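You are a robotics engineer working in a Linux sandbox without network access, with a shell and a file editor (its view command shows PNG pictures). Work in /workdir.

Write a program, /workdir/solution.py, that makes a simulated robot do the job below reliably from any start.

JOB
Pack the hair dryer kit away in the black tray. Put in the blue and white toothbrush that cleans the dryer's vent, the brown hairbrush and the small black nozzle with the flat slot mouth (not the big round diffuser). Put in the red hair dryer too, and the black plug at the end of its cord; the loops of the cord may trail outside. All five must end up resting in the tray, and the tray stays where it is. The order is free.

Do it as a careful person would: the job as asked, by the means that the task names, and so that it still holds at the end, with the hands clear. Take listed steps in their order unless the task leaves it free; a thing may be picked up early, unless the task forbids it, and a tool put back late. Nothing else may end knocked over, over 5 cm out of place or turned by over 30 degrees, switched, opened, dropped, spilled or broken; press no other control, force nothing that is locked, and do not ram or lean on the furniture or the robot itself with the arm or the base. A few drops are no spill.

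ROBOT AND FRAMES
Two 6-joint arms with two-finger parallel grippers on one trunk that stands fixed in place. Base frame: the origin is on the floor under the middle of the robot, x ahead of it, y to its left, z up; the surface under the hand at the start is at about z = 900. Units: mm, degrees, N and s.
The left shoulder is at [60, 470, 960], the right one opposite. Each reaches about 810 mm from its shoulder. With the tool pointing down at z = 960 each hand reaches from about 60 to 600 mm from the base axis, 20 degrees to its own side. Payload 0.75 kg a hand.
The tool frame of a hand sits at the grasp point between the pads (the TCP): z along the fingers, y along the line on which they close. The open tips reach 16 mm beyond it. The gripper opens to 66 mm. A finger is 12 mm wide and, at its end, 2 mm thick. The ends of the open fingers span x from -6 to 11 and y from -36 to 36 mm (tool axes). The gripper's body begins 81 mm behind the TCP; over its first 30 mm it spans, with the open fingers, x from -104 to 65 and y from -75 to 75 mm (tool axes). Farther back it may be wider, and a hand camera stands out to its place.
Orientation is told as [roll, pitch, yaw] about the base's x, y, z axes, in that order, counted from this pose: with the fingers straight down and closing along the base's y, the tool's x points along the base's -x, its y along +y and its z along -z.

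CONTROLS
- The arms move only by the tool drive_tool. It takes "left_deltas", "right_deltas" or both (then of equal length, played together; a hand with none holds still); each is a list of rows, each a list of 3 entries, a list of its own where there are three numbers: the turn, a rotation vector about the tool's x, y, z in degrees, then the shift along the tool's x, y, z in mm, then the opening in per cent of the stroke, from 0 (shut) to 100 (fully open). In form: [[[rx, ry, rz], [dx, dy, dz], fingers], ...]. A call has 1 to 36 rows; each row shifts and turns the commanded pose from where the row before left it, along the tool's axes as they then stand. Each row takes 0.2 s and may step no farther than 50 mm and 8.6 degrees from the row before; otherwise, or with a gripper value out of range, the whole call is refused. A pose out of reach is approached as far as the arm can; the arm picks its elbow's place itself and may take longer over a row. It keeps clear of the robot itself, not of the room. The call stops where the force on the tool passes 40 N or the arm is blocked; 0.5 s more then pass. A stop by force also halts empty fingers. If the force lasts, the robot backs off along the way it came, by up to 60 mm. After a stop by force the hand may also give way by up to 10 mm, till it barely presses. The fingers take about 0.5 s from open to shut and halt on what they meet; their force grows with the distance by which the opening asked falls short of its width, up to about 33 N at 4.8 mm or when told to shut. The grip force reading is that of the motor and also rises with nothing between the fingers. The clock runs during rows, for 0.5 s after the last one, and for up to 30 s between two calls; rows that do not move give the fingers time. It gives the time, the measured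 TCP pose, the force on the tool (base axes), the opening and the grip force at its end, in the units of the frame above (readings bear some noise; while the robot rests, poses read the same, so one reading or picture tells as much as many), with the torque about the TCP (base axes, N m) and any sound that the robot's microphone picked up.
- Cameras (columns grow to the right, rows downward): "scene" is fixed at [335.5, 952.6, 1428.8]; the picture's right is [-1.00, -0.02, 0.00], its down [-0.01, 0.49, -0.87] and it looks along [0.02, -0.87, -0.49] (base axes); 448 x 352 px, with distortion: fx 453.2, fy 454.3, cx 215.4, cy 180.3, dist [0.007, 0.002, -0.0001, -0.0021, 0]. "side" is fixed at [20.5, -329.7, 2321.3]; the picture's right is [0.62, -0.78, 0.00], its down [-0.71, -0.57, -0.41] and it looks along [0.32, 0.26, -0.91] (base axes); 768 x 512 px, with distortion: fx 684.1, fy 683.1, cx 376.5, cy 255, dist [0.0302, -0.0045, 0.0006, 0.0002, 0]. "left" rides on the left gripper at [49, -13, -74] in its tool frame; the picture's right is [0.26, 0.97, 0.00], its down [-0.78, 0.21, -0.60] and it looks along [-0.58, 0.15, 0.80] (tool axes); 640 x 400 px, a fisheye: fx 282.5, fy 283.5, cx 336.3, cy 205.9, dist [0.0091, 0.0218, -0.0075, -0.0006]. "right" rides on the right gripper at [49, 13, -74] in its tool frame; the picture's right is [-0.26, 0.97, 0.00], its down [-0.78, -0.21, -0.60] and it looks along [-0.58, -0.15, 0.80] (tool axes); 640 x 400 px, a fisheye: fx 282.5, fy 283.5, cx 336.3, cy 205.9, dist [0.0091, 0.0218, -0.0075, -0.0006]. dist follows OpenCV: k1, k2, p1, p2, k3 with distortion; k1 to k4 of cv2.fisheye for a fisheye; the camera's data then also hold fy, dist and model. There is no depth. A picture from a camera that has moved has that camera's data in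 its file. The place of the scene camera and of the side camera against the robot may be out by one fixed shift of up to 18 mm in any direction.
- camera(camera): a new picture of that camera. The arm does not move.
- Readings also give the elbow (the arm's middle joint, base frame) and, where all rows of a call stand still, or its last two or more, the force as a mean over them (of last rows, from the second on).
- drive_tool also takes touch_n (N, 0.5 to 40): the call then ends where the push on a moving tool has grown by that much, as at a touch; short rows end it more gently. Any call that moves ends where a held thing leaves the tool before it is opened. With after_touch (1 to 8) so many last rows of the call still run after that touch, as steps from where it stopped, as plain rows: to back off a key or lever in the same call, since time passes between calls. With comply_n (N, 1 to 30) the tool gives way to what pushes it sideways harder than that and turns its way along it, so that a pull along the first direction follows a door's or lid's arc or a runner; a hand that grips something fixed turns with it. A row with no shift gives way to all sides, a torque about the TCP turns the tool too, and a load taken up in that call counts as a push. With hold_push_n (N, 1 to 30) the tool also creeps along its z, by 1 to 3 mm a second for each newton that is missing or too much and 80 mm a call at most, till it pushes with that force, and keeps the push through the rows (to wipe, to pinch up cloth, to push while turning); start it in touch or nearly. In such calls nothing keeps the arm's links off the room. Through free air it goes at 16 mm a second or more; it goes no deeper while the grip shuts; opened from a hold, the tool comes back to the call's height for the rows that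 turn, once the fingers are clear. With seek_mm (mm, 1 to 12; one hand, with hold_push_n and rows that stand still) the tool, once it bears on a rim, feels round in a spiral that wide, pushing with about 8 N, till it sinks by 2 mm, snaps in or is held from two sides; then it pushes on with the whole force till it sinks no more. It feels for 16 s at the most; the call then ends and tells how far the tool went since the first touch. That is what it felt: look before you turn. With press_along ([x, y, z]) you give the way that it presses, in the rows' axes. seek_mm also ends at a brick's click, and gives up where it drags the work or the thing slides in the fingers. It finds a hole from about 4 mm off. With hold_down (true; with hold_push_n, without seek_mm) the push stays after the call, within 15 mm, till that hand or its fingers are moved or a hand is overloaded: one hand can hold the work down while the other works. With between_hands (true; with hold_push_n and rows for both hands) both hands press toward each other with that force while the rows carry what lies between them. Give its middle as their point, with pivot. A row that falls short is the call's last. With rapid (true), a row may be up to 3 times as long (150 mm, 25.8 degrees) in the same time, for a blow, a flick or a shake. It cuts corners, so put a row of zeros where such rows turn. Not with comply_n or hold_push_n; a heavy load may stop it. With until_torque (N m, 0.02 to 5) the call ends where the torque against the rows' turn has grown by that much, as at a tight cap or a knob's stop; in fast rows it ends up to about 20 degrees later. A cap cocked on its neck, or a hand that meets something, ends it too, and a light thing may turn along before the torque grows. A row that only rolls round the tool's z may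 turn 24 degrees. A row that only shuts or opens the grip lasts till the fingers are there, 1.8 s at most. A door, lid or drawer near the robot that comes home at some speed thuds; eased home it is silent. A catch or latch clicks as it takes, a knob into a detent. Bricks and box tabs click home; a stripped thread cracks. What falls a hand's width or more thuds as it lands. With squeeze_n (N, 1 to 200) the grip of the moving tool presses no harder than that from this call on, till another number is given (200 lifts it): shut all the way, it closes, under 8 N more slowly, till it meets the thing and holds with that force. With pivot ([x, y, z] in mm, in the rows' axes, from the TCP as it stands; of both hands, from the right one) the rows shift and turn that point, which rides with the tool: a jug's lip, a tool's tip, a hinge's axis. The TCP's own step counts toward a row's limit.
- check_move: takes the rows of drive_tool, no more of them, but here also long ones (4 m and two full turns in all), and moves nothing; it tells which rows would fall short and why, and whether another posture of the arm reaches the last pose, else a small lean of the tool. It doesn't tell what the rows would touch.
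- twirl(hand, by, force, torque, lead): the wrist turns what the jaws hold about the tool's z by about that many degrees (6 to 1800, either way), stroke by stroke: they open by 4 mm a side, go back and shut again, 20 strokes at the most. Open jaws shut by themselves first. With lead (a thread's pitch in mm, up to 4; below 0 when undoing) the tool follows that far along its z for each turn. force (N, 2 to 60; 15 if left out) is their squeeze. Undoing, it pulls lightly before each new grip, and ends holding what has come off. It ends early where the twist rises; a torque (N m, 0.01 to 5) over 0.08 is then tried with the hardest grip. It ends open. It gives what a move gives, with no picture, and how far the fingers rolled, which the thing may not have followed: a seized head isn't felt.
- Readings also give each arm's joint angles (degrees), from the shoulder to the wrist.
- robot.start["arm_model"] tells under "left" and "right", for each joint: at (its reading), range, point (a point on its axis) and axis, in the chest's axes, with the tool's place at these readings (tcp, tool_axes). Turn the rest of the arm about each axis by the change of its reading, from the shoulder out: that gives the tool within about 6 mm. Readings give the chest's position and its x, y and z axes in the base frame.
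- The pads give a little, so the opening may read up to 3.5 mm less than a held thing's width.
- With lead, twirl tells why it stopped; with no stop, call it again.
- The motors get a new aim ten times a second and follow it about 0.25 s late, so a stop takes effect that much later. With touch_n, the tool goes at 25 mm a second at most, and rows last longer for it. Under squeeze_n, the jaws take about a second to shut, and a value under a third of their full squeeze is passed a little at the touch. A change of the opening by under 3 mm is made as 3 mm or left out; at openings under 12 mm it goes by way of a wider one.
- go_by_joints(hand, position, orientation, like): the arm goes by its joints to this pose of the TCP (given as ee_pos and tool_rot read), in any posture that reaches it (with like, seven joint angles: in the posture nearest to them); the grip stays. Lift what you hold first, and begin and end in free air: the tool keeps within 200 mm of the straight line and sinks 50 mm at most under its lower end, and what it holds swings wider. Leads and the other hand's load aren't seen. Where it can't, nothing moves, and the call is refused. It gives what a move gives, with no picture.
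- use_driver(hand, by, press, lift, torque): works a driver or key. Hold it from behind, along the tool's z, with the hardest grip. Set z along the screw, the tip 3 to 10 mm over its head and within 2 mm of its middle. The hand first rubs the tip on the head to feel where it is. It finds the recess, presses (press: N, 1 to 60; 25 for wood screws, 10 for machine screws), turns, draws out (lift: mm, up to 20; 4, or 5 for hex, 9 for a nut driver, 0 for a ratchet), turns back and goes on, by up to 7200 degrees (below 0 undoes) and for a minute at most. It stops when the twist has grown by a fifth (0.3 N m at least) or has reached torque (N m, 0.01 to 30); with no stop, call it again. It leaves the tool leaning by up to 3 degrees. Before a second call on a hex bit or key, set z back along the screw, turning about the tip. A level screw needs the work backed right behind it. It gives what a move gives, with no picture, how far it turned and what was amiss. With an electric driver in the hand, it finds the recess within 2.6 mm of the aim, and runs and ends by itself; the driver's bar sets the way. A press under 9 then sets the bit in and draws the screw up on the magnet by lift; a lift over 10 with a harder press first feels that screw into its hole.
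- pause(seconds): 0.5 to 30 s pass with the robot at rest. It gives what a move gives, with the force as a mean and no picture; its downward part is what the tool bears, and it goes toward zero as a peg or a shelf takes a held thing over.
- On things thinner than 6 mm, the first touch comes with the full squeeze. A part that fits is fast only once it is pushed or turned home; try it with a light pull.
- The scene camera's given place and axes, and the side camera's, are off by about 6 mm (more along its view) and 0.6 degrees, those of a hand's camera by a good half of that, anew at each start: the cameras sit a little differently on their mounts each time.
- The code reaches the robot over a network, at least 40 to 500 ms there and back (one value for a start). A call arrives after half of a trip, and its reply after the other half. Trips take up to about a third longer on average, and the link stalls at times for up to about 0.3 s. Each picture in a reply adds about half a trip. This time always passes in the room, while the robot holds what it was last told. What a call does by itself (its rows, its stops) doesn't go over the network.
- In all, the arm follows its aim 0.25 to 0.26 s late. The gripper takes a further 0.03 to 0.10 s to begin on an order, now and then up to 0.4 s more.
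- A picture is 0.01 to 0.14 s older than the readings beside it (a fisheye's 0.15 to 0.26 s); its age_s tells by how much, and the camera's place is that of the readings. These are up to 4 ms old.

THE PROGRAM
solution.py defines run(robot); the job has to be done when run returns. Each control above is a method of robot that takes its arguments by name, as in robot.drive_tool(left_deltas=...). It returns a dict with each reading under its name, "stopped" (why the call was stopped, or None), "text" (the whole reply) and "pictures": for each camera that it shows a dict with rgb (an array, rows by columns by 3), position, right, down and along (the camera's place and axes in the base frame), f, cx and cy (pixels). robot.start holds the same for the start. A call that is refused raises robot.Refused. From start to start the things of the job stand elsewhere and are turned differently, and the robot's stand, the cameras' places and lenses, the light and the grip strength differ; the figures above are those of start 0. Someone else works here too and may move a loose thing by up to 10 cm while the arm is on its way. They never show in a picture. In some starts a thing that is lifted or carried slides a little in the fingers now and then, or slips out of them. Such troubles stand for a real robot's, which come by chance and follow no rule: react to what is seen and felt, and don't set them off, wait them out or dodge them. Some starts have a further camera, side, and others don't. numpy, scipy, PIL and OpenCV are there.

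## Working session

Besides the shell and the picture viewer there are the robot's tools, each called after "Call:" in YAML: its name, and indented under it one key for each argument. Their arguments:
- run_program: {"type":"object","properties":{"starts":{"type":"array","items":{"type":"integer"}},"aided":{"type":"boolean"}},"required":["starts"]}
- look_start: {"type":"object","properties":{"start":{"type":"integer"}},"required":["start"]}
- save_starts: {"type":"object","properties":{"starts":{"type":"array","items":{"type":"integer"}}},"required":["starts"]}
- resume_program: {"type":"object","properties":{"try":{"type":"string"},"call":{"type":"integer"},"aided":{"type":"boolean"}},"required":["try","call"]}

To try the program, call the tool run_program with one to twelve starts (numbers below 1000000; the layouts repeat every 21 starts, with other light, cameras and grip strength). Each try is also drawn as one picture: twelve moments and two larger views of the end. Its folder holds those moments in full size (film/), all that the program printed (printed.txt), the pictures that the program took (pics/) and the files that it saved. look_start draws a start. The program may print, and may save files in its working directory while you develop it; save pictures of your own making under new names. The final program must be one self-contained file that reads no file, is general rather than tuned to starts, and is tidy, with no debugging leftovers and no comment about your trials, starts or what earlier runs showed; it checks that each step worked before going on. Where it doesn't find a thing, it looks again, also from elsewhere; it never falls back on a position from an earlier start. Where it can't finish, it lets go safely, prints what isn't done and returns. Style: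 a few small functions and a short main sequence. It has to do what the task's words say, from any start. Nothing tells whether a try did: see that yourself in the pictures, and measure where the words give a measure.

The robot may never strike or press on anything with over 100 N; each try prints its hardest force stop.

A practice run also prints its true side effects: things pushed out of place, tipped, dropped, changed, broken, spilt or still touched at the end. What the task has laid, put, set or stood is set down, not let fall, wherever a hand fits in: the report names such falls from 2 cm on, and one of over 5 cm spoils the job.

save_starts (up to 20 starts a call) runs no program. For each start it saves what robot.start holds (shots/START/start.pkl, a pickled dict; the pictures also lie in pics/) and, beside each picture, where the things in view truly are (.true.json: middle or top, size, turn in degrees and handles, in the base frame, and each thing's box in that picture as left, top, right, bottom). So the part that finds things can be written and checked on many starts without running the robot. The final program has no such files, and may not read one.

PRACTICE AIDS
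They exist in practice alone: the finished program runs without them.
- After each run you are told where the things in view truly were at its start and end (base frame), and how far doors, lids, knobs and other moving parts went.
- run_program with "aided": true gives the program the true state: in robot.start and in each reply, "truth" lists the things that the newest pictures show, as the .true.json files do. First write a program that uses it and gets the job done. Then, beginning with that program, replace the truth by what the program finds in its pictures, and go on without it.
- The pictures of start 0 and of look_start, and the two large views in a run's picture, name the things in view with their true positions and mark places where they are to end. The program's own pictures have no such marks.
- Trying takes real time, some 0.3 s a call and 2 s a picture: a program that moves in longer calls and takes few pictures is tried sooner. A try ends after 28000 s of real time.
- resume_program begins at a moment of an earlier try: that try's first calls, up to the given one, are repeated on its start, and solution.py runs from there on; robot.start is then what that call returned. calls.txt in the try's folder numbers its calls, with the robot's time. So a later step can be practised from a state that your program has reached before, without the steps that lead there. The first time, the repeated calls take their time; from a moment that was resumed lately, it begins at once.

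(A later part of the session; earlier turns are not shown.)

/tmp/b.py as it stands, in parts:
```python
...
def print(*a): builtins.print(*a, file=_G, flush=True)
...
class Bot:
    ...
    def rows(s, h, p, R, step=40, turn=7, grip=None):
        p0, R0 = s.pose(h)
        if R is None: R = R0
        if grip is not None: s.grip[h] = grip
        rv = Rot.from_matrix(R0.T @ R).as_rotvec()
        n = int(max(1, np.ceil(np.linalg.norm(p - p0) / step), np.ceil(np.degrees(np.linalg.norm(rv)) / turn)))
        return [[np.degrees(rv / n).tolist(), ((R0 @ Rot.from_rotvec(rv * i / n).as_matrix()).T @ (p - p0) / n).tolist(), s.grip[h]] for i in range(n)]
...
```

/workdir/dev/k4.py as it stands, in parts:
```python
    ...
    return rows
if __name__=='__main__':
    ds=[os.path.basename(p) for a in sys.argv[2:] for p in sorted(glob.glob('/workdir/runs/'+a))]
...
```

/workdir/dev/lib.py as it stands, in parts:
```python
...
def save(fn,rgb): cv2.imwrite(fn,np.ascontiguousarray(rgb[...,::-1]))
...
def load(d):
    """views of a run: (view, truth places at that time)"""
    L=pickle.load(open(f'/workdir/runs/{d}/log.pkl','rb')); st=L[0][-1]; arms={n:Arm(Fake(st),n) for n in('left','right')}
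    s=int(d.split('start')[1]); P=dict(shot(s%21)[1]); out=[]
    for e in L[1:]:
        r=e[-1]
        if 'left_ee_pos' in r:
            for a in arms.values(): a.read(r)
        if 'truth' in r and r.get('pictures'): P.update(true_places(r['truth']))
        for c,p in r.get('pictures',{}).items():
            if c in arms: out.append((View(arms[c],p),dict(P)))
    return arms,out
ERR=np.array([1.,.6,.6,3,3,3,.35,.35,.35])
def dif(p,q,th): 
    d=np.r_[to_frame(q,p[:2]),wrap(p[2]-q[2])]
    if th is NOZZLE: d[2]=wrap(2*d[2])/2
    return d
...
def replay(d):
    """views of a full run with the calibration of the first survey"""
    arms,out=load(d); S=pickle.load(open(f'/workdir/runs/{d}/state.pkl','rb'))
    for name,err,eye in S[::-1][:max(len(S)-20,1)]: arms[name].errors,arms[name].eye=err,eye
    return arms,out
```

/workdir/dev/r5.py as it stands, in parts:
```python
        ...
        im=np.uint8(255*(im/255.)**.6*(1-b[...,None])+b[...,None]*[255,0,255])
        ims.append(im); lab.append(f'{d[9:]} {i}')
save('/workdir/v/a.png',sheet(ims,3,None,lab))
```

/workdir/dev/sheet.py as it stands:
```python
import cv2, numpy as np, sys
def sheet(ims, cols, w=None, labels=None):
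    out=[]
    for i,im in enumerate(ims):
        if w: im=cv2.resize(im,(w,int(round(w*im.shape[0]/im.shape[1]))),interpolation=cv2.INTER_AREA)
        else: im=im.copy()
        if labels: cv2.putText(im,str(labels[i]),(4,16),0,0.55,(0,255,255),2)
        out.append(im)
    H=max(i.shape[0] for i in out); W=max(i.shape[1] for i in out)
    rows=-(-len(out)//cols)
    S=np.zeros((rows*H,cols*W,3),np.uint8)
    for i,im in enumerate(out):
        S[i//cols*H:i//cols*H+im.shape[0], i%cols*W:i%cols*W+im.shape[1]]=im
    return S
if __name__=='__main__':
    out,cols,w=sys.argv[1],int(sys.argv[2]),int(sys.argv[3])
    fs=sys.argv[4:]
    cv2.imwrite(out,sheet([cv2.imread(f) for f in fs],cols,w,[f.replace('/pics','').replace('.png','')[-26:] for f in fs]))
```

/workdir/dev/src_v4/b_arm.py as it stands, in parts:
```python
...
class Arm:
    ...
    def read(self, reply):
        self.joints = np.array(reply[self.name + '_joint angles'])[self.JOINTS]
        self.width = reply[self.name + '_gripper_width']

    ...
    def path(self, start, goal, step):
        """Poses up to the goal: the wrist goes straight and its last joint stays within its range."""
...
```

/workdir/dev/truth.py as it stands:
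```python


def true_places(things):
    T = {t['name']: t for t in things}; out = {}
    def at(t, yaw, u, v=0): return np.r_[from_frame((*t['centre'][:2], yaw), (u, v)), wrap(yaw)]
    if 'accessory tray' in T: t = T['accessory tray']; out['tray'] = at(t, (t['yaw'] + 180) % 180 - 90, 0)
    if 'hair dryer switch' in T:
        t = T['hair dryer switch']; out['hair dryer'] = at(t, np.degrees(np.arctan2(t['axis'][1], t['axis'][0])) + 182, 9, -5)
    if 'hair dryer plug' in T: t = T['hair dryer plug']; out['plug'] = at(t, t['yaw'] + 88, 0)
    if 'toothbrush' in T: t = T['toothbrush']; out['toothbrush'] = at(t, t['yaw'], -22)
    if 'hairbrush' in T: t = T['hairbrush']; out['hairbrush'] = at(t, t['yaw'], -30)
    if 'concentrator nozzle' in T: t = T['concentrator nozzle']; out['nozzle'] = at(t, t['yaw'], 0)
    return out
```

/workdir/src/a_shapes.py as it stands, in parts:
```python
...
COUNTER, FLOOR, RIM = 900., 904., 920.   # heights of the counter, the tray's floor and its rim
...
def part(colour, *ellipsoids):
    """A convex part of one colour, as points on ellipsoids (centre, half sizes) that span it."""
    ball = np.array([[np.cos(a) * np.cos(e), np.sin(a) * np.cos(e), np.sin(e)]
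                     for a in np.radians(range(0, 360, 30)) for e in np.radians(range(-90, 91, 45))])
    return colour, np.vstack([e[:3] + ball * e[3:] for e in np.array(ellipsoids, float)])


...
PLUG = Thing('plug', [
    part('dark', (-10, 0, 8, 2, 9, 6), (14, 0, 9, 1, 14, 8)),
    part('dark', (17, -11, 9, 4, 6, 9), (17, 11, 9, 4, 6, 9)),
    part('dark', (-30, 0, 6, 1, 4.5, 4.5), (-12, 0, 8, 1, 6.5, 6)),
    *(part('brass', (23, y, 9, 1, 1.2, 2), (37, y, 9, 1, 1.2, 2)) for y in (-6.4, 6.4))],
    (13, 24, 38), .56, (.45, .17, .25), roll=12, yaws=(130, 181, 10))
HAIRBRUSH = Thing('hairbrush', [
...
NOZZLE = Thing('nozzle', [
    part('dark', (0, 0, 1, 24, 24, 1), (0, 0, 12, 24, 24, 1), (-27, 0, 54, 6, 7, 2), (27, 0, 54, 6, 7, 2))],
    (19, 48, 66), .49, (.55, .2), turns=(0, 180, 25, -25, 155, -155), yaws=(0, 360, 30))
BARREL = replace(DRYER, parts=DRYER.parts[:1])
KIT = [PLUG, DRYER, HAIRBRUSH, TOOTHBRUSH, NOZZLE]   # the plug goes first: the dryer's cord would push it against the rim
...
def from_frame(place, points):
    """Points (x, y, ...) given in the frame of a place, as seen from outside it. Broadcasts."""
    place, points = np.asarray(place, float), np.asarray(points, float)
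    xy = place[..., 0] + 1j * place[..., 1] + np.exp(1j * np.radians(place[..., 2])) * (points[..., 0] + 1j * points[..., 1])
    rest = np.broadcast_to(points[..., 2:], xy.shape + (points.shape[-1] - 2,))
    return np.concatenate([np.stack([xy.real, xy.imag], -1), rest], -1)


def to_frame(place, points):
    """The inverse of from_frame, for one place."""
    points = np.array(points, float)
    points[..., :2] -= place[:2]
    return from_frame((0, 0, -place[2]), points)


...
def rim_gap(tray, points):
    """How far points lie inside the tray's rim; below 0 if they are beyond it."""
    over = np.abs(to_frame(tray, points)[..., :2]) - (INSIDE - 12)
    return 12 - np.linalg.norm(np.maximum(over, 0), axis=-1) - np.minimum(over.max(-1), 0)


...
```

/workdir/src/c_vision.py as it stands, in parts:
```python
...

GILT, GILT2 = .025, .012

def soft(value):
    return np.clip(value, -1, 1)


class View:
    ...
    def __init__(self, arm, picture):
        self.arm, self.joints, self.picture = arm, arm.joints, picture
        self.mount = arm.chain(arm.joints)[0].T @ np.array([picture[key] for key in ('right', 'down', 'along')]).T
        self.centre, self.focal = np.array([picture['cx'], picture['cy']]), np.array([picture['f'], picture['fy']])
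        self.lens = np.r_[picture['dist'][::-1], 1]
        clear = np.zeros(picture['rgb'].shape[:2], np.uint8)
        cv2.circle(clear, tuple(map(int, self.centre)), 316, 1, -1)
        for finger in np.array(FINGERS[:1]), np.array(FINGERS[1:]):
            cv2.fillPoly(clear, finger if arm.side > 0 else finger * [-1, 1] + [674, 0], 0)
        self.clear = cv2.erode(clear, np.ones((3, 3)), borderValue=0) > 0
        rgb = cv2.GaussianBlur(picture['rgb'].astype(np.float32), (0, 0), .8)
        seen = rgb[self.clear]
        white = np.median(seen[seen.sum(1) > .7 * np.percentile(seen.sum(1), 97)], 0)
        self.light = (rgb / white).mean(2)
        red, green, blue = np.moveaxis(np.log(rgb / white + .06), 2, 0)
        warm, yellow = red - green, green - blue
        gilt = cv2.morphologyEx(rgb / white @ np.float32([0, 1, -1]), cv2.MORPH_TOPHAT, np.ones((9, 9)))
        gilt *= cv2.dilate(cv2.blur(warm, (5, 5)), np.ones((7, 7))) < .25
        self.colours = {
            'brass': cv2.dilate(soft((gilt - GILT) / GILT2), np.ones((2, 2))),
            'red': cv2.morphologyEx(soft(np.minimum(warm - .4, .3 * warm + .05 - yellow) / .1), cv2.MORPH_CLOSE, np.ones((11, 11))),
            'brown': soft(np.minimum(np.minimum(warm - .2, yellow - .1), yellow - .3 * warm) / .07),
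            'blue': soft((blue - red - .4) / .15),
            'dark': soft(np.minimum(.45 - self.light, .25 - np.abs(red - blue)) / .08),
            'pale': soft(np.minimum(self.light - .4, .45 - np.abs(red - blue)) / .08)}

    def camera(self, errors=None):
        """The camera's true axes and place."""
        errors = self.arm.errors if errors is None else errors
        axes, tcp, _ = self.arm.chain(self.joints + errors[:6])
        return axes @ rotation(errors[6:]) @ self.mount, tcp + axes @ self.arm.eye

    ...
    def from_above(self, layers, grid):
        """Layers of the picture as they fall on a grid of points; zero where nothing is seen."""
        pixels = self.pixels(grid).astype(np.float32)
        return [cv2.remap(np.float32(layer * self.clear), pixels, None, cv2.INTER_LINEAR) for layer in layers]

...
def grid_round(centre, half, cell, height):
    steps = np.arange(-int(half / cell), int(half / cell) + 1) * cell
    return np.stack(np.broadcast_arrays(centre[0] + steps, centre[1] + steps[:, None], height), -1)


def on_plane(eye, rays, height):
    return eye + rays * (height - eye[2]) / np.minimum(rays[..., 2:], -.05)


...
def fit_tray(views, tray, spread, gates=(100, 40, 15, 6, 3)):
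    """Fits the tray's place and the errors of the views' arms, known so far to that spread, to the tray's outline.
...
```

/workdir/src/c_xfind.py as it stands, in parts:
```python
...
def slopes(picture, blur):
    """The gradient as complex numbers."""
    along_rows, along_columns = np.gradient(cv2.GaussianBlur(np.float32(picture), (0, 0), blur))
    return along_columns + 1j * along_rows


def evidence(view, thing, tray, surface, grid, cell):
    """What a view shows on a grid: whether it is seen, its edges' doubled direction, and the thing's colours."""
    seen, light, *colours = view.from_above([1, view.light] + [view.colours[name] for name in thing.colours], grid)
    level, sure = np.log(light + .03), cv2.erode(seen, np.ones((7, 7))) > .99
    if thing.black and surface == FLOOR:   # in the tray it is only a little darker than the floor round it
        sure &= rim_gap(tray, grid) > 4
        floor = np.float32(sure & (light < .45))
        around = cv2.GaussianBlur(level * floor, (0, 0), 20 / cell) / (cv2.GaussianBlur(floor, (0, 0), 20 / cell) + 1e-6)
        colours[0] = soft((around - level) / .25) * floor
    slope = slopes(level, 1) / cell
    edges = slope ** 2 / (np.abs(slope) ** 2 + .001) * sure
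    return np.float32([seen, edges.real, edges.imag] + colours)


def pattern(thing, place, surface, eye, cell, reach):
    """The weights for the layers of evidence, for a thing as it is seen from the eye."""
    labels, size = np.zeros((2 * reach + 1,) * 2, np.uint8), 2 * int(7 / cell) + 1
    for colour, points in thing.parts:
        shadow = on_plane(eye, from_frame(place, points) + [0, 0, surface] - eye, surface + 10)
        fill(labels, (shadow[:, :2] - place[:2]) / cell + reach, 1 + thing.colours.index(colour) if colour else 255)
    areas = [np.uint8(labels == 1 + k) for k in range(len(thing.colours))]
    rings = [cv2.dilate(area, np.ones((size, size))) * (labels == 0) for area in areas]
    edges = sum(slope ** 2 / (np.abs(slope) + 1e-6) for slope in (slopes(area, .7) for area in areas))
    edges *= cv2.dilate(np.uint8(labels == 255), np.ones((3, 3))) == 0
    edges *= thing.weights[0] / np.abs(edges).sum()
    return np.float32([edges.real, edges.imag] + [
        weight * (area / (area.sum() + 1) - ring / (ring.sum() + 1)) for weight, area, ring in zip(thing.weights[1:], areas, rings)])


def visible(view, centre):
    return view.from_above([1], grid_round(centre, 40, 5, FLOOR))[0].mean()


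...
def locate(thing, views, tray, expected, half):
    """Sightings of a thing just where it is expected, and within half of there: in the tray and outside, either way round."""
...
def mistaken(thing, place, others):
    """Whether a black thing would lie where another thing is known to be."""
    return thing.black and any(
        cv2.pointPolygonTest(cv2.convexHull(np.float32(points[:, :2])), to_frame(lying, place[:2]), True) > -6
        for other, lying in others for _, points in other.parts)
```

View /workdir/v/a.png

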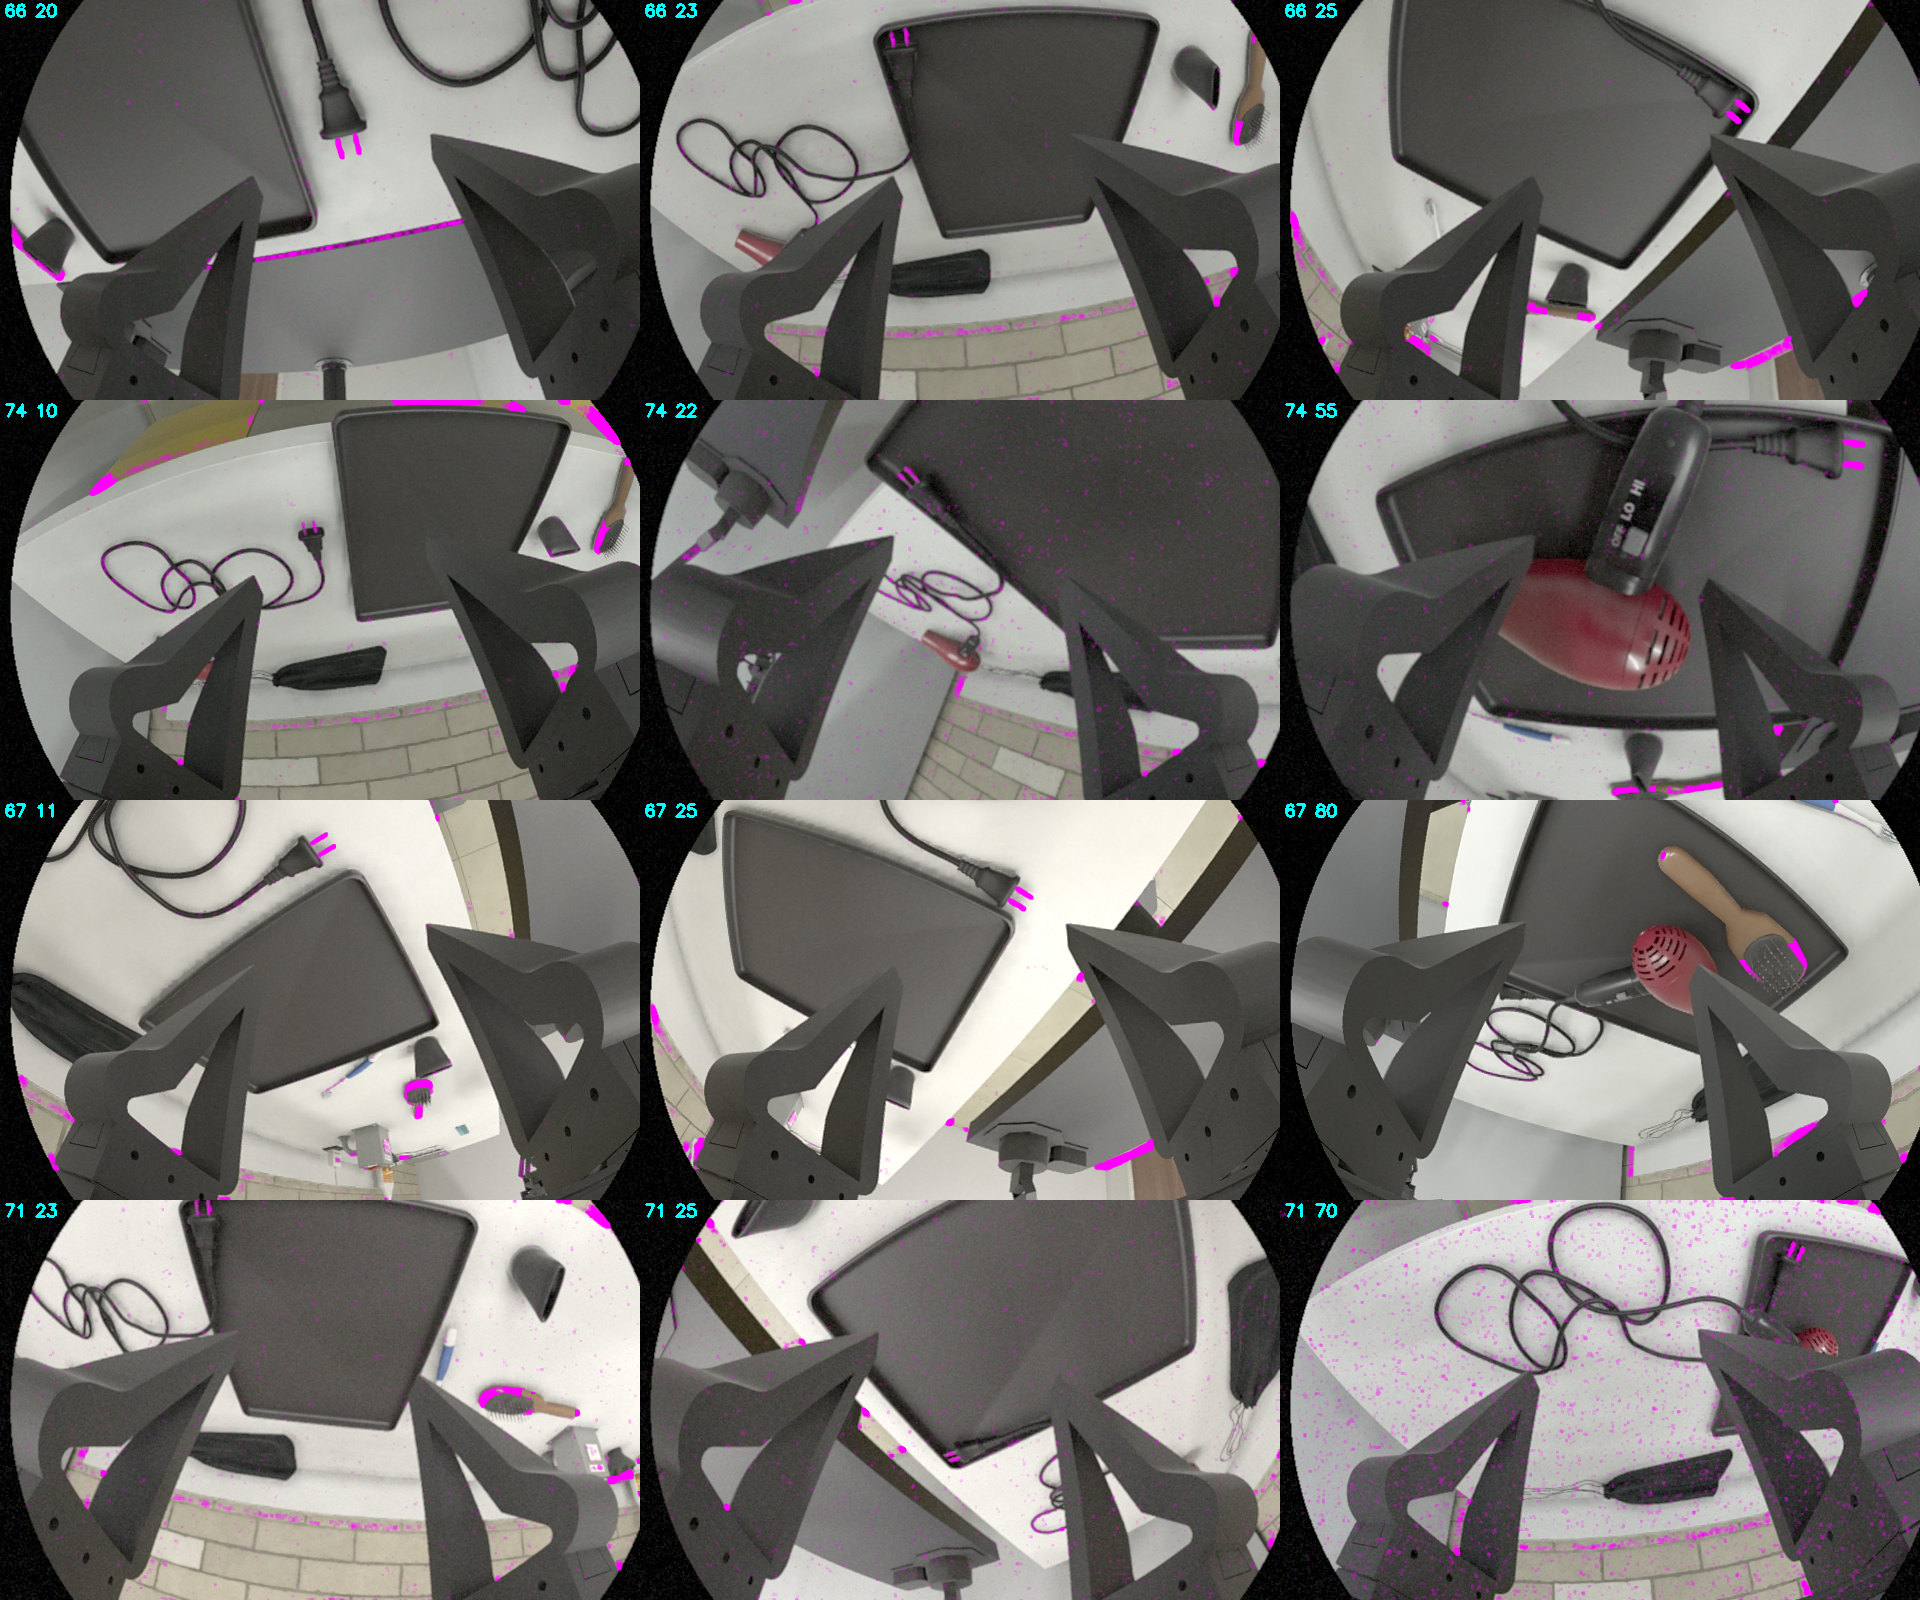

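```bash
cd /workdir; sed -i "s/(23, y, 9, 1, 1.2, 2), (37, y, 9, 1, 1.2, 2)/(22, y, 9, 1, 1.2, 2), (35, y, 9, 1, 1.2, 2)/" src/a_shapes.py; sed -i "s/t\['yaw'\] + 88/t['yaw'] + 90/" dev/truth.py; sed -i "s/GILT, GILT2 = .025, .012/GILT, GILT2 = .032, .014/" src/c_vision.py; cd dev; export OMP_NUM_THREADS=1
cat > k5.py <<'E'
"""follow on single close views: true and false scores"""
from lib import *
from multiprocessing import Pool
import os
name=sys.argv[1]; th={t.name:t for t in KIT}[name]
exec(os.environ.get('X',''))
def one(d):
    arms,out=replay(d); rng=np.random.default_rng(0); rows=[]
    tray0=fit_tray([v for v,P in out[:20]],out[0][1]['tray'],ERR/1e3)[0]; off=tray0-out[0][1]['tray']; c0=out[0][1]['tray']
    def conv(p): return np.r_[from_frame(tray0,to_frame(c0,p[:2])),p[2]+off[2]]
    C=[]
    for i,(v,P) in enumerate(out):
        tray=conv(P['tray']); t=conv(P[name]); e=v.camera()[1]-np.r_[t[:2],910]
        if np.linalg.norm(e)<float(os.environ.get('D',270)) and e[2]>150 and e[2]>1.1*np.linalg.norm(e[:2]) and visible(v,t)>.9 and (rim_gap(tray,t[:2])>0)==(os.environ.get('IN','1')=='1'): C.append((i,v,P,tray,t,e))
    n=int(os.environ.get('N',8))
    for i,v,P,tray,t,e in C[::max(1,len(C)//n)][:n]:
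        exp=t+rng.uniform(-1,1,3)*[40,40,40]
        S=[s for s in locate(th,[v],tray,exp,90) if not mistaken(th,s.place,[(o,conv(P[o.name])) for o in KIT if o is not th and (th is PLUG or o is not PLUG)])]
        ok=lambda s: np.linalg.norm(dif(s.place,t,th)[:2])<12 and abs(dif(s.place,t,th)[2])<(25 if th is not NOZZLE else 91)
        T=max([s for s in S if ok(s)],default=None,key=first); F=max([s for s in S if not ok(s)],default=None,key=first)
        rows.append((T.score if T else 0,F.score if F else 0,dif(T.place,t,th) if T else np.full(3,np.nan),f"{d[9:]} {i:3d} {e.round()} T {T.score if T else 0:.2f} {dif(T.place,t,th).round() if T else ''} F {F.score if F else 0:.2f} {dif(F.place,t,th).round() if F else ''} {'BAD' if not T or F and F.score>T.score else ''}".replace('. ',' ').replace('.]',']').replace('  ',' ')))
    return rows
if __name__=='__main__':
    ds=[os.path.basename(p) for a in sys.argv[2:] for p in sorted(glob.glob('/workdir/runs/'+a))]
    R=[x for r in Pool(2).map(one,ds) for x in r]
    if not os.environ.get('Q'): print('\n'.join(r[-1] for r in R))
    T,F=np.array([r[:2] for r in R]).T; E=np.array([r[2] for r in R])
    print(len(R),'bad',(T<=F).sum(),'T',np.percentile(T,[0,10,50])*100,'F',np.percentile(F,[50,90,100])*100,'margin',np.percentile(T-F,[0,10,50])*100,'err',np.nanmean(E,0),np.nanstd(E,0))
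E
time python k5.py plug '013*' '012*'
```

```text
63 31 [-24 -98 245] T 0.58 [-1 -2 3] F 0.26 [ -4 12 -27] 
63 32 [ 18 -100 239] T 0.61 [-2 -2 5] F 0.73 [ 57  1 -173] BAD
63 41 [ 71 53 182] T 0.53 [-4 -0 1] F 0.28 [  6  16 -179] 
63 43 [ 75 74 183] T 0.47 [-4 -1 2] F 0.49 [ 0 13 -20] BAD
63 54 [-13 -68 243] T 0.60 [-3 -1 1] F 0.33 [ 26 -29 93] 
63 55 [ 31 -71 238] T 0.49 [-4 -1 1] F 0.21 [ 49 -107  89] 
63 73 [ 33 132 195] T 0.00 F 0.36 [-0 20 -9] BAD
66 35 [-74 -42 181] T 0.48 [-0 -0 2] F 0.24 [  8  11 -180] 
71 81 [ 28 21 190] T 0.80 [-1 1 -0] F 0.31 [ 42 -14 118] 
71 82 [ 34 11 163] T 0.76 [-0 2 -2] F 0.31 [ 45 -24 122] 
72 24 [-44 -95 243] T 0.59 [-2 -2 4] F 0.51 [ 56  -1 -178] 
72 25 [ 12 -96 237] T 0.62 [-1 -2 4] F 0.76 [ 58  1 -174] BAD
72 41 [-45 -84 240] T 0.54 [-2 -1 1] F 0.30 [ 34 -30 103] 
72 42 [ 8 -89 238] T 0.68 [-2 -0 1] F 0.39 [ 33 -17 103] 
72 55 [-39 -92 241] T 0.49 [-2 0 -1] F 0.32 [ 33 -18 101] 
72 56 [ 17 -96 237] T 0.67 [-2 -0 1] F 0.74 [ 57  0 -177] BAD
72 58 [-46  2 255] T 0.57 [-1 1 -1] F 0.28 [ 28 17 -89] 
72 91 [-41 -94 240] T 0.53 [-1 1 -1] F 0.35 [ 28 -30 91] 
74 31 [ -44 -103 244] T 0.48 [-3 -1 1] F 0.39 [-1 14 -7] 
74 32 [  4 -104 241] T 0.62 [-2 -1 3] F 0.67 [ 56  3 -171] BAD
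74 46 [  7 -104 240] T 0.61 [-2 -1 1] F 0.72 [ 57  3 -171] BAD
74 48 [-53 -9 256] T 0.00 F 0.26 [-33 11 -5] BAD
74 75 [  3 -104 240] T 0.62 [-3 -2 2] F 0.82 [ 56  -1 -178] BAD
74 77 [-58 -12 259] T 0.46 [-3 -2 2] F 0.36 [-2 15 -6] 
74 99 [ 41 80 190] T 0.52 [-1 -3 8] F 0.66 [ 58  2 -180] BAD
53 57 [-28 78 183] T 0.63 [ -3  9 -17] F 0.38 [ -4 15 -27] 
26 bad 10 T [ 0.  46.3 57.5] F [36.3 73.5 82.1] margin [-36.5 -17.   13.2] err [-2.1 -0.3  0.7] [1.1 2.3 4.3]
real	0m30.149s
user	0m51.885s
sys	0m2.210s
```

```bash
cd /workdir; python - <<'E'
s=open('src/c_xfind.py').read()
a=s.index("def evidence"); b=s.index("def pattern")
s=s[:a]+'''def evidence(view, thing, tray, surface, grid, cell):
    """What a view shows on a grid: whether it is seen, its edges' doubled direction, and the thing's colours."""
    seen, light, *colours = view.from_above([1, view.light] + [view.colours[name] for name in thing.colours], grid)
    level, sure = np.log(light + .03), cv2.erode(seen, np.ones((7, 7))) > .99
    if thing.black:   # the tray's rim is no part of it
        own = rim_gap(tray, grid) > 0 if surface == FLOOR else rim_gap(tray, grid) < -12
        sure, colours = sure & own, [colour * own for colour in colours]
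    if thing.black and surface == FLOOR:   # here it is only a little darker than the floor round it
        floor = np.float32(sure & (light < .45))
        around = cv2.GaussianBlur(level * floor, (0, 0), 20 / cell) / (cv2.GaussianBlur(floor, (0, 0), 20 / cell) + 1e-6)
        colours[0] = soft((around - level) / .25) * floor
    slope = slopes(level, 1) / cell
    edges = slope ** 2 / (np.abs(slope) ** 2 + .001) * sure
    return np.float32([seen, edges.real, edges.imag] + colours)


'''+s[b:]
open('src/c_xfind.py','w').write(s)
E
cd dev; export OMP_NUM_THREADS=1;  python k5.py plug '013*' '012*'; Q=1 IN=0 python k5.py plug '013*' '012*'; for w in "(.35,.1,.4)" "(.3,.05,.5)" "(.5,.05,.35)"; do echo $w; Q=1 X="PLUG.weights=$w" python k5.py plug '013*' '012*'; done
```

```text
63 31 [-24 -98 245] T 0.52 [-1 -2 3] F 0.23 [ 13 14 -13] 
63 32 [ 18 -100 239] T 0.53 [-2 -3 5] F 0.19 [ 89 -83 -97] 
63 41 [ 71 53 182] T 0.41 [-5 -0 1] F 0.23 [ 5 15 -13] 
63 43 [ 75 74 183] T 0.00 F 0.25 [-34  5  8] BAD
63 54 [-13 -68 243] T 0.47 [-6 2 -3] F 0.28 [-54 93 83] 
63 55 [ 31 -71 238] T 0.44 [-5 -1 1] F 0.22 [ 49 -107  89] 
63 73 [ 33 132 195] T 0.00 F 0.44 [ 68 -44 79] BAD
66 35 [-74 -42 181] T 0.38 [-2 -0 2] F 0.23 [ 12 13 -12] 
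71 81 [ 28 21 190] T 0.73 [-2 1 -0] F 0.18 [-12 -9 172] 
71 82 [ 34 11 163] T 0.68 [-2 1 -0] F 0.23 [ 38 18 -80] 
72 24 [-44 -95 243] T 0.51 [-2 -2 4] F 0.23 [ 13 13 -14] 
72 25 [ 12 -96 237] T 0.52 [-2 -2 4] F 0.27 [ 37 -8 110] 
72 41 [-45 -84 240] T 0.51 [-3 1 -3] F 0.21 [ 35 -3 105] 
72 42 [ 8 -89 238] T 0.61 [-3 -1 1] F 0.25 [ 34 -2 107] 
72 55 [-39 -92 241] T 0.43 [-5 1 -3] F 0.21 [-121 118  59] 
72 56 [ 17 -96 237] T 0.61 [-3 -0 1] F 0.31 [91 62 77] 
72 58 [-46  2 255] T 0.49 [-2 0 1] F 0.31 [97 7 77] 
72 91 [-41 -94 240] T 0.45 [-2 2 -5] F 0.22 [34 -5 93] 
74 31 [ -44 -103 244] T 0.47 [-2 -1 1] F 0.25 [-83 111 117] 
74 32 [  4 -104 241] T 0.59 [-2 -0 -1] F 0.27 [ 44 70 -77] 
74 46 [  7 -104 240] T 0.60 [-2 -1 1] F 0.30 [ 45 72 -97] 
74 48 [-53 -9 256] T 0.00 F 0.16 [ -2  17 -175] BAD
74 75 [  3 -104 240] T 0.57 [-2 -1 2] F 0.29 [ 59  67 -104] 
74 77 [-58 -12 259] T 0.42 [-2 -1 2] F 0.21 [103 34 24] 
74 99 [ 41 80 190] T 0.00 F 0.24 [ 84 -42 -114] BAD
53 57 [-28 78 183] T 0.54 [-3 -3 5] F 0.26 [ -19 -15 -175] 
26 bad 4 T [ 0.   0.  49.9] F [23.6 30.4 43.6] margin [-43.6 -20.2  23.9] err [-2.8 -0.4  0.6] [1.3 1.4 2.6]
36 bad 0 T [66.5 78.6 87.5] F [27.6 30.3 35.7] margin [41.1 50.5 62.5] err [-1.9  0.4 -0.1] [1.7 2.  1. ]
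(.35,.1,.4)
26 bad 2 T [ 0.  42.5 58.2] F [25.6 37.7 62.4] margin [-62.4  15.2  31.5] err [-2.1 -0.1 -0.1] [0.9 1.5 2.7]
(.3,.05,.5)
26 bad 3 T [ 0.  20.3 65.3] F [32.4 45.9 75.1] margin [-75.1 -15.3  32.1] err [-2.  -0.3  0. ] [0.7 1.5 2.7]
(.5,.05,.35)
26 bad 2 T [ 0.  43.9 59.7] F [23.1 35.4 56.6] margin [-56.6  20.2  36.3] err [-2.2 -0.3  0.1] [0.8 1.4 2.5]
```

```bash
cd /workdir/dev; export OMP_NUM_THREADS=1; cat > r6.py <<'E'
from lib import *
ims=[];lab=[]
name=sys.argv[1]; th={t.name:t for t in KIT}[name]
for spec in sys.argv[2:]:
    d,ids=spec.split(':'); arms,out=replay(d)
    tray0=fit_tray([v for v,P in out[:20]],out[0][1]['tray'],ERR/1e3)[0]; off=tray0-out[0][1]['tray']; c0=out[0][1]['tray']
    def conv(p): return np.r_[from_frame(tray0,to_frame(c0,p[:2])),p[2]+off[2]]
    for i in map(int,ids.split(',')):
        v,P=out[i]; t=conv(P[name]); tray=conv(P['tray']); g=grid_round(t,60,.5,FLOOR+10)
        L,=v.from_above([v.light],g); ev=evidence(v,th,tray,FLOOR,g,.5)
        gr=lambda x: np.uint8(255*np.clip(x,0,1))[...,None].repeat(3,2)
        a=gr(L/.35)
        for c,pts in th.parts:
            sh=on_plane(v.camera()[1],from_frame(t,pts)+[0,0,FLOOR]-v.camera()[1],FLOOR+10); cv2.polylines(a,[np.int32(cv2.convexHull(np.float32((sh[:,:2]-t[:2])*2+120)))],True,(0,255,0),1)
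        ims.append(np.vstack([a,gr(L/.35)]+[gr(e/2+.5) for e in ev[3:]])); lab.append(f'{d[9:]} {i}')
save('/workdir/v/a.png',sheet(ims,6,None,lab))
E
python r6.py plug 013_start63:43,73 013_start74:48,99,32 013_start71:81
```

```text
(no output)
```

View /workdir/v/a.png

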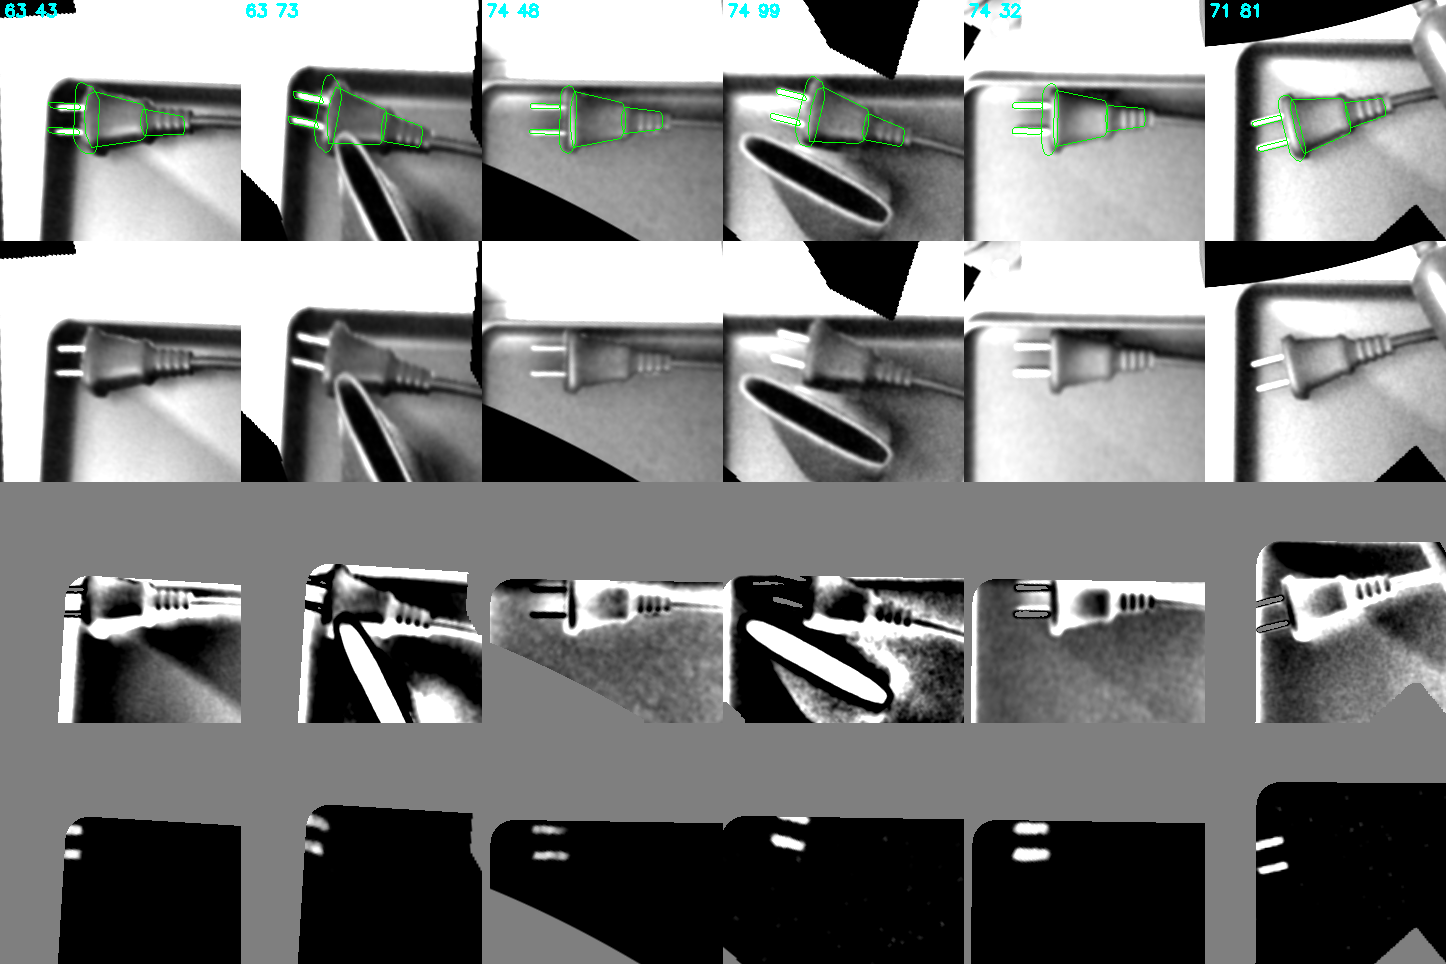

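```bash
cd /workdir; python - <<'E'
s=open('src/c_xfind.py').read()
s=s.replace("""        own = rim_gap(tray, grid) > 0 if surface == FLOOR else rim_gap(tray, grid) < -12
        sure, colours = sure & own, [colour * own for colour in colours]
""","""        gap = (rim_gap(tray, grid) + 10) * (1 if surface == FLOOR else -1)
        sure, colours = sure & (gap > (10 if surface == FLOOR else 2)), [colour * (gap > 0) for colour in colours]
""")
open('src/c_xfind.py','w').write(s)
E
cd dev; export OMP_NUM_THREADS=1; for w in "(.5,.05,.35)" "(.5,.1,.3)" "(.6,.03,.3)" ; do echo $w; Q=1 X="PLUG.weights=$w" python k5.py plug '013*' '012*';  Q=1 N=4 IN=0 X="PLUG.weights=$w" python k5.py plug '013*' '012*'; done;  python k5.py nozzle '013*' '012*' '011*'
```

```text
(.5,.05,.35)
26 bad 0 T [49.8 59.2 72.2] F [22.9 35.4 56.6] margin [ 1.4 36.3 44.5] err [-1.8 -0.5  0.9] [1.1 1.2 2.1]
25 bad 0 T [74.8 79.9 92. ] F [27.8 31.6 37.5] margin [43.9 51.1 63.3] err [-1.7  0.5 -0. ] [1.4 2.3 1.2]
(.5,.1,.3)
26 bad 0 T [49.7 54.3 64.9] F [23.1 29.4 50.3] margin [ 2.4 32.4 41.9] err [-1.9 -0.4  0.7] [1.3 1.3 2.5]
25 bad 0 T [78.3 80.6 89.7] F [25.  29.3 35.5] margin [51.8 56.3 63.3] err [-1.9  0.6 -0.2] [1.5 2.3 1.1]
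(.6,.03,.3)
26 bad 0 T [49.6 58.9 68.3] F [21.8 30.5 50.5] margin [ 6.4 36.  45.4] err [-2.1 -0.6  1.2] [1.1 1.3 2.1]
25 bad 0 T [71.3 77.  86.5] F [24.6 27.6 34. ] margin [44.8 51.3 60.2] err [-1.9  0.5 -0. ] [1.5 2.3 1.1]
63 73 [ 20 68 195] T 0.28 [ 6 -3 -25] F 0.34 [ 17 -18 -29] BAD
66 61 [-124  1 171] T 0.49 [-3 0 -6] F 0.15 [ 18 -6 -27] 
66 65 [-118  78 228] T 0.00 F 0.31 [ 17 -21 28] BAD
67 114 [-85 -33 186] T 0.00 F 0.19 [-128 -12 -40] BAD
67 117 [ 1 111 244] T 0.37 [ 0 -2 12] F 0.14 [ 25 -37 43] 
67 136 [ -8 102 244] T -2.00 [-6 -8 -3] F 0.28 [-18 -19  1] BAD
71 113 [ 9 -54 188] T 0.48 [-2 -2 13] F 0.21 [-14 -3 -27] 
72 109 [-63 81 175] T 0.00 F 0.30 [-15 -14 -86] BAD
74 99 [ 42 39 190] T 0.41 [ 5 -1 -9] F 0.26 [ 7 -19 -39] 
46 39 [-63 -0 196] T 0.00 F 0.30 [ -7 -14 25] BAD
53 71 [-35 -35 183] T 0.36 [-3 3 6] F 0.37 [ 4 11 20] BAD
53 74 [-48 52 237] T 0.00 F 0.20 [148 -2 62] BAD
53 75 [-23 76 231] T 0.31 [-1 -1 -2] F 0.22 [-10 -17  1] 
2 109 [-67 25 186] T 0.03 [ -8  8 -31] F 0.25 [-52  3 84] BAD
2 113 [ -92 -111 186] T 0.00 F 0.30 [-13 21 -3] BAD
6 65 [-94 24 176] T 0.00 F 0.22 [-60 -27 88] BAD
16 bad 11 T [-200.     0.     1.4] F [25.3 32.3 36.5] margin [-228.1  -30.5  -19. ] err [-1.4 -0.8 -4.9] [ 4.3  4.2 14.3]
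```

```bash
cd /workdir; python - <<'E'
s=open('src/c_xfind.py').read()
a=s.index("    if thing.black and surface == FLOOR:   # here"); b=s.index("    slope = slopes(level, 1)")
s=s[:a]+s[b:]
open('src/c_xfind.py','w').write(s)
s=open('src/c_vision.py').read()
s=s.replace("""        self.colours = {
""","""        depth = cv2.morphologyEx(np.log(np.minimum(self.light, DEEP0) + .03), cv2.MORPH_BLACKHAT, np.ones((DEEPK, DEEPK)))
        self.colours = {
            'hollow': soft((depth - DEEP1) / DEEP2),
""").replace("GILT, GILT2 =","DEEP0, DEEPK, DEEP1, DEEP2 = .25, 35, .5, .2\nGILT, GILT2 =")
open('src/c_vision.py','w').write(s)
s=open('src/a_shapes.py').read()
s=s.replace("(-27, 0, 54, 6, 7, 2), (27, 0, 54, 6, 7, 2))],","(-27, 0, 54, 6, 7, 2), (27, 0, 54, 6, 7, 2)),\n    part('hollow', (0, 0, 55, 31, 5.5, 1))],").replace(".49, (.55, .2)",".49, (.55, .2, .15)").replace(".56, (.45, .17, .25)",".42, (.55, .08, .3)")
open('src/a_shapes.py','w').write(s)
E
cd dev; export OMP_NUM_THREADS=1; sed -i 's/FLOOR,g,.5)/sf,g,.5)/; s/g=grid_round(t,60,.5,FLOOR+10)/sf=rest_height(tray,t); g=grid_round(t,60,.5,sf+10)/; s/\[0,0,FLOOR\]/[0,0,sf]/; s/\[1\],FLOOR+10)/[1],sf+10)/' r6.py; python r6.py nozzle 013_start63:73,12,71,72 013_start66:61,65,59 013_start67:114,117 013_start72:109 013_start74:99 012_start53:74
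```

```text
(no output)
```

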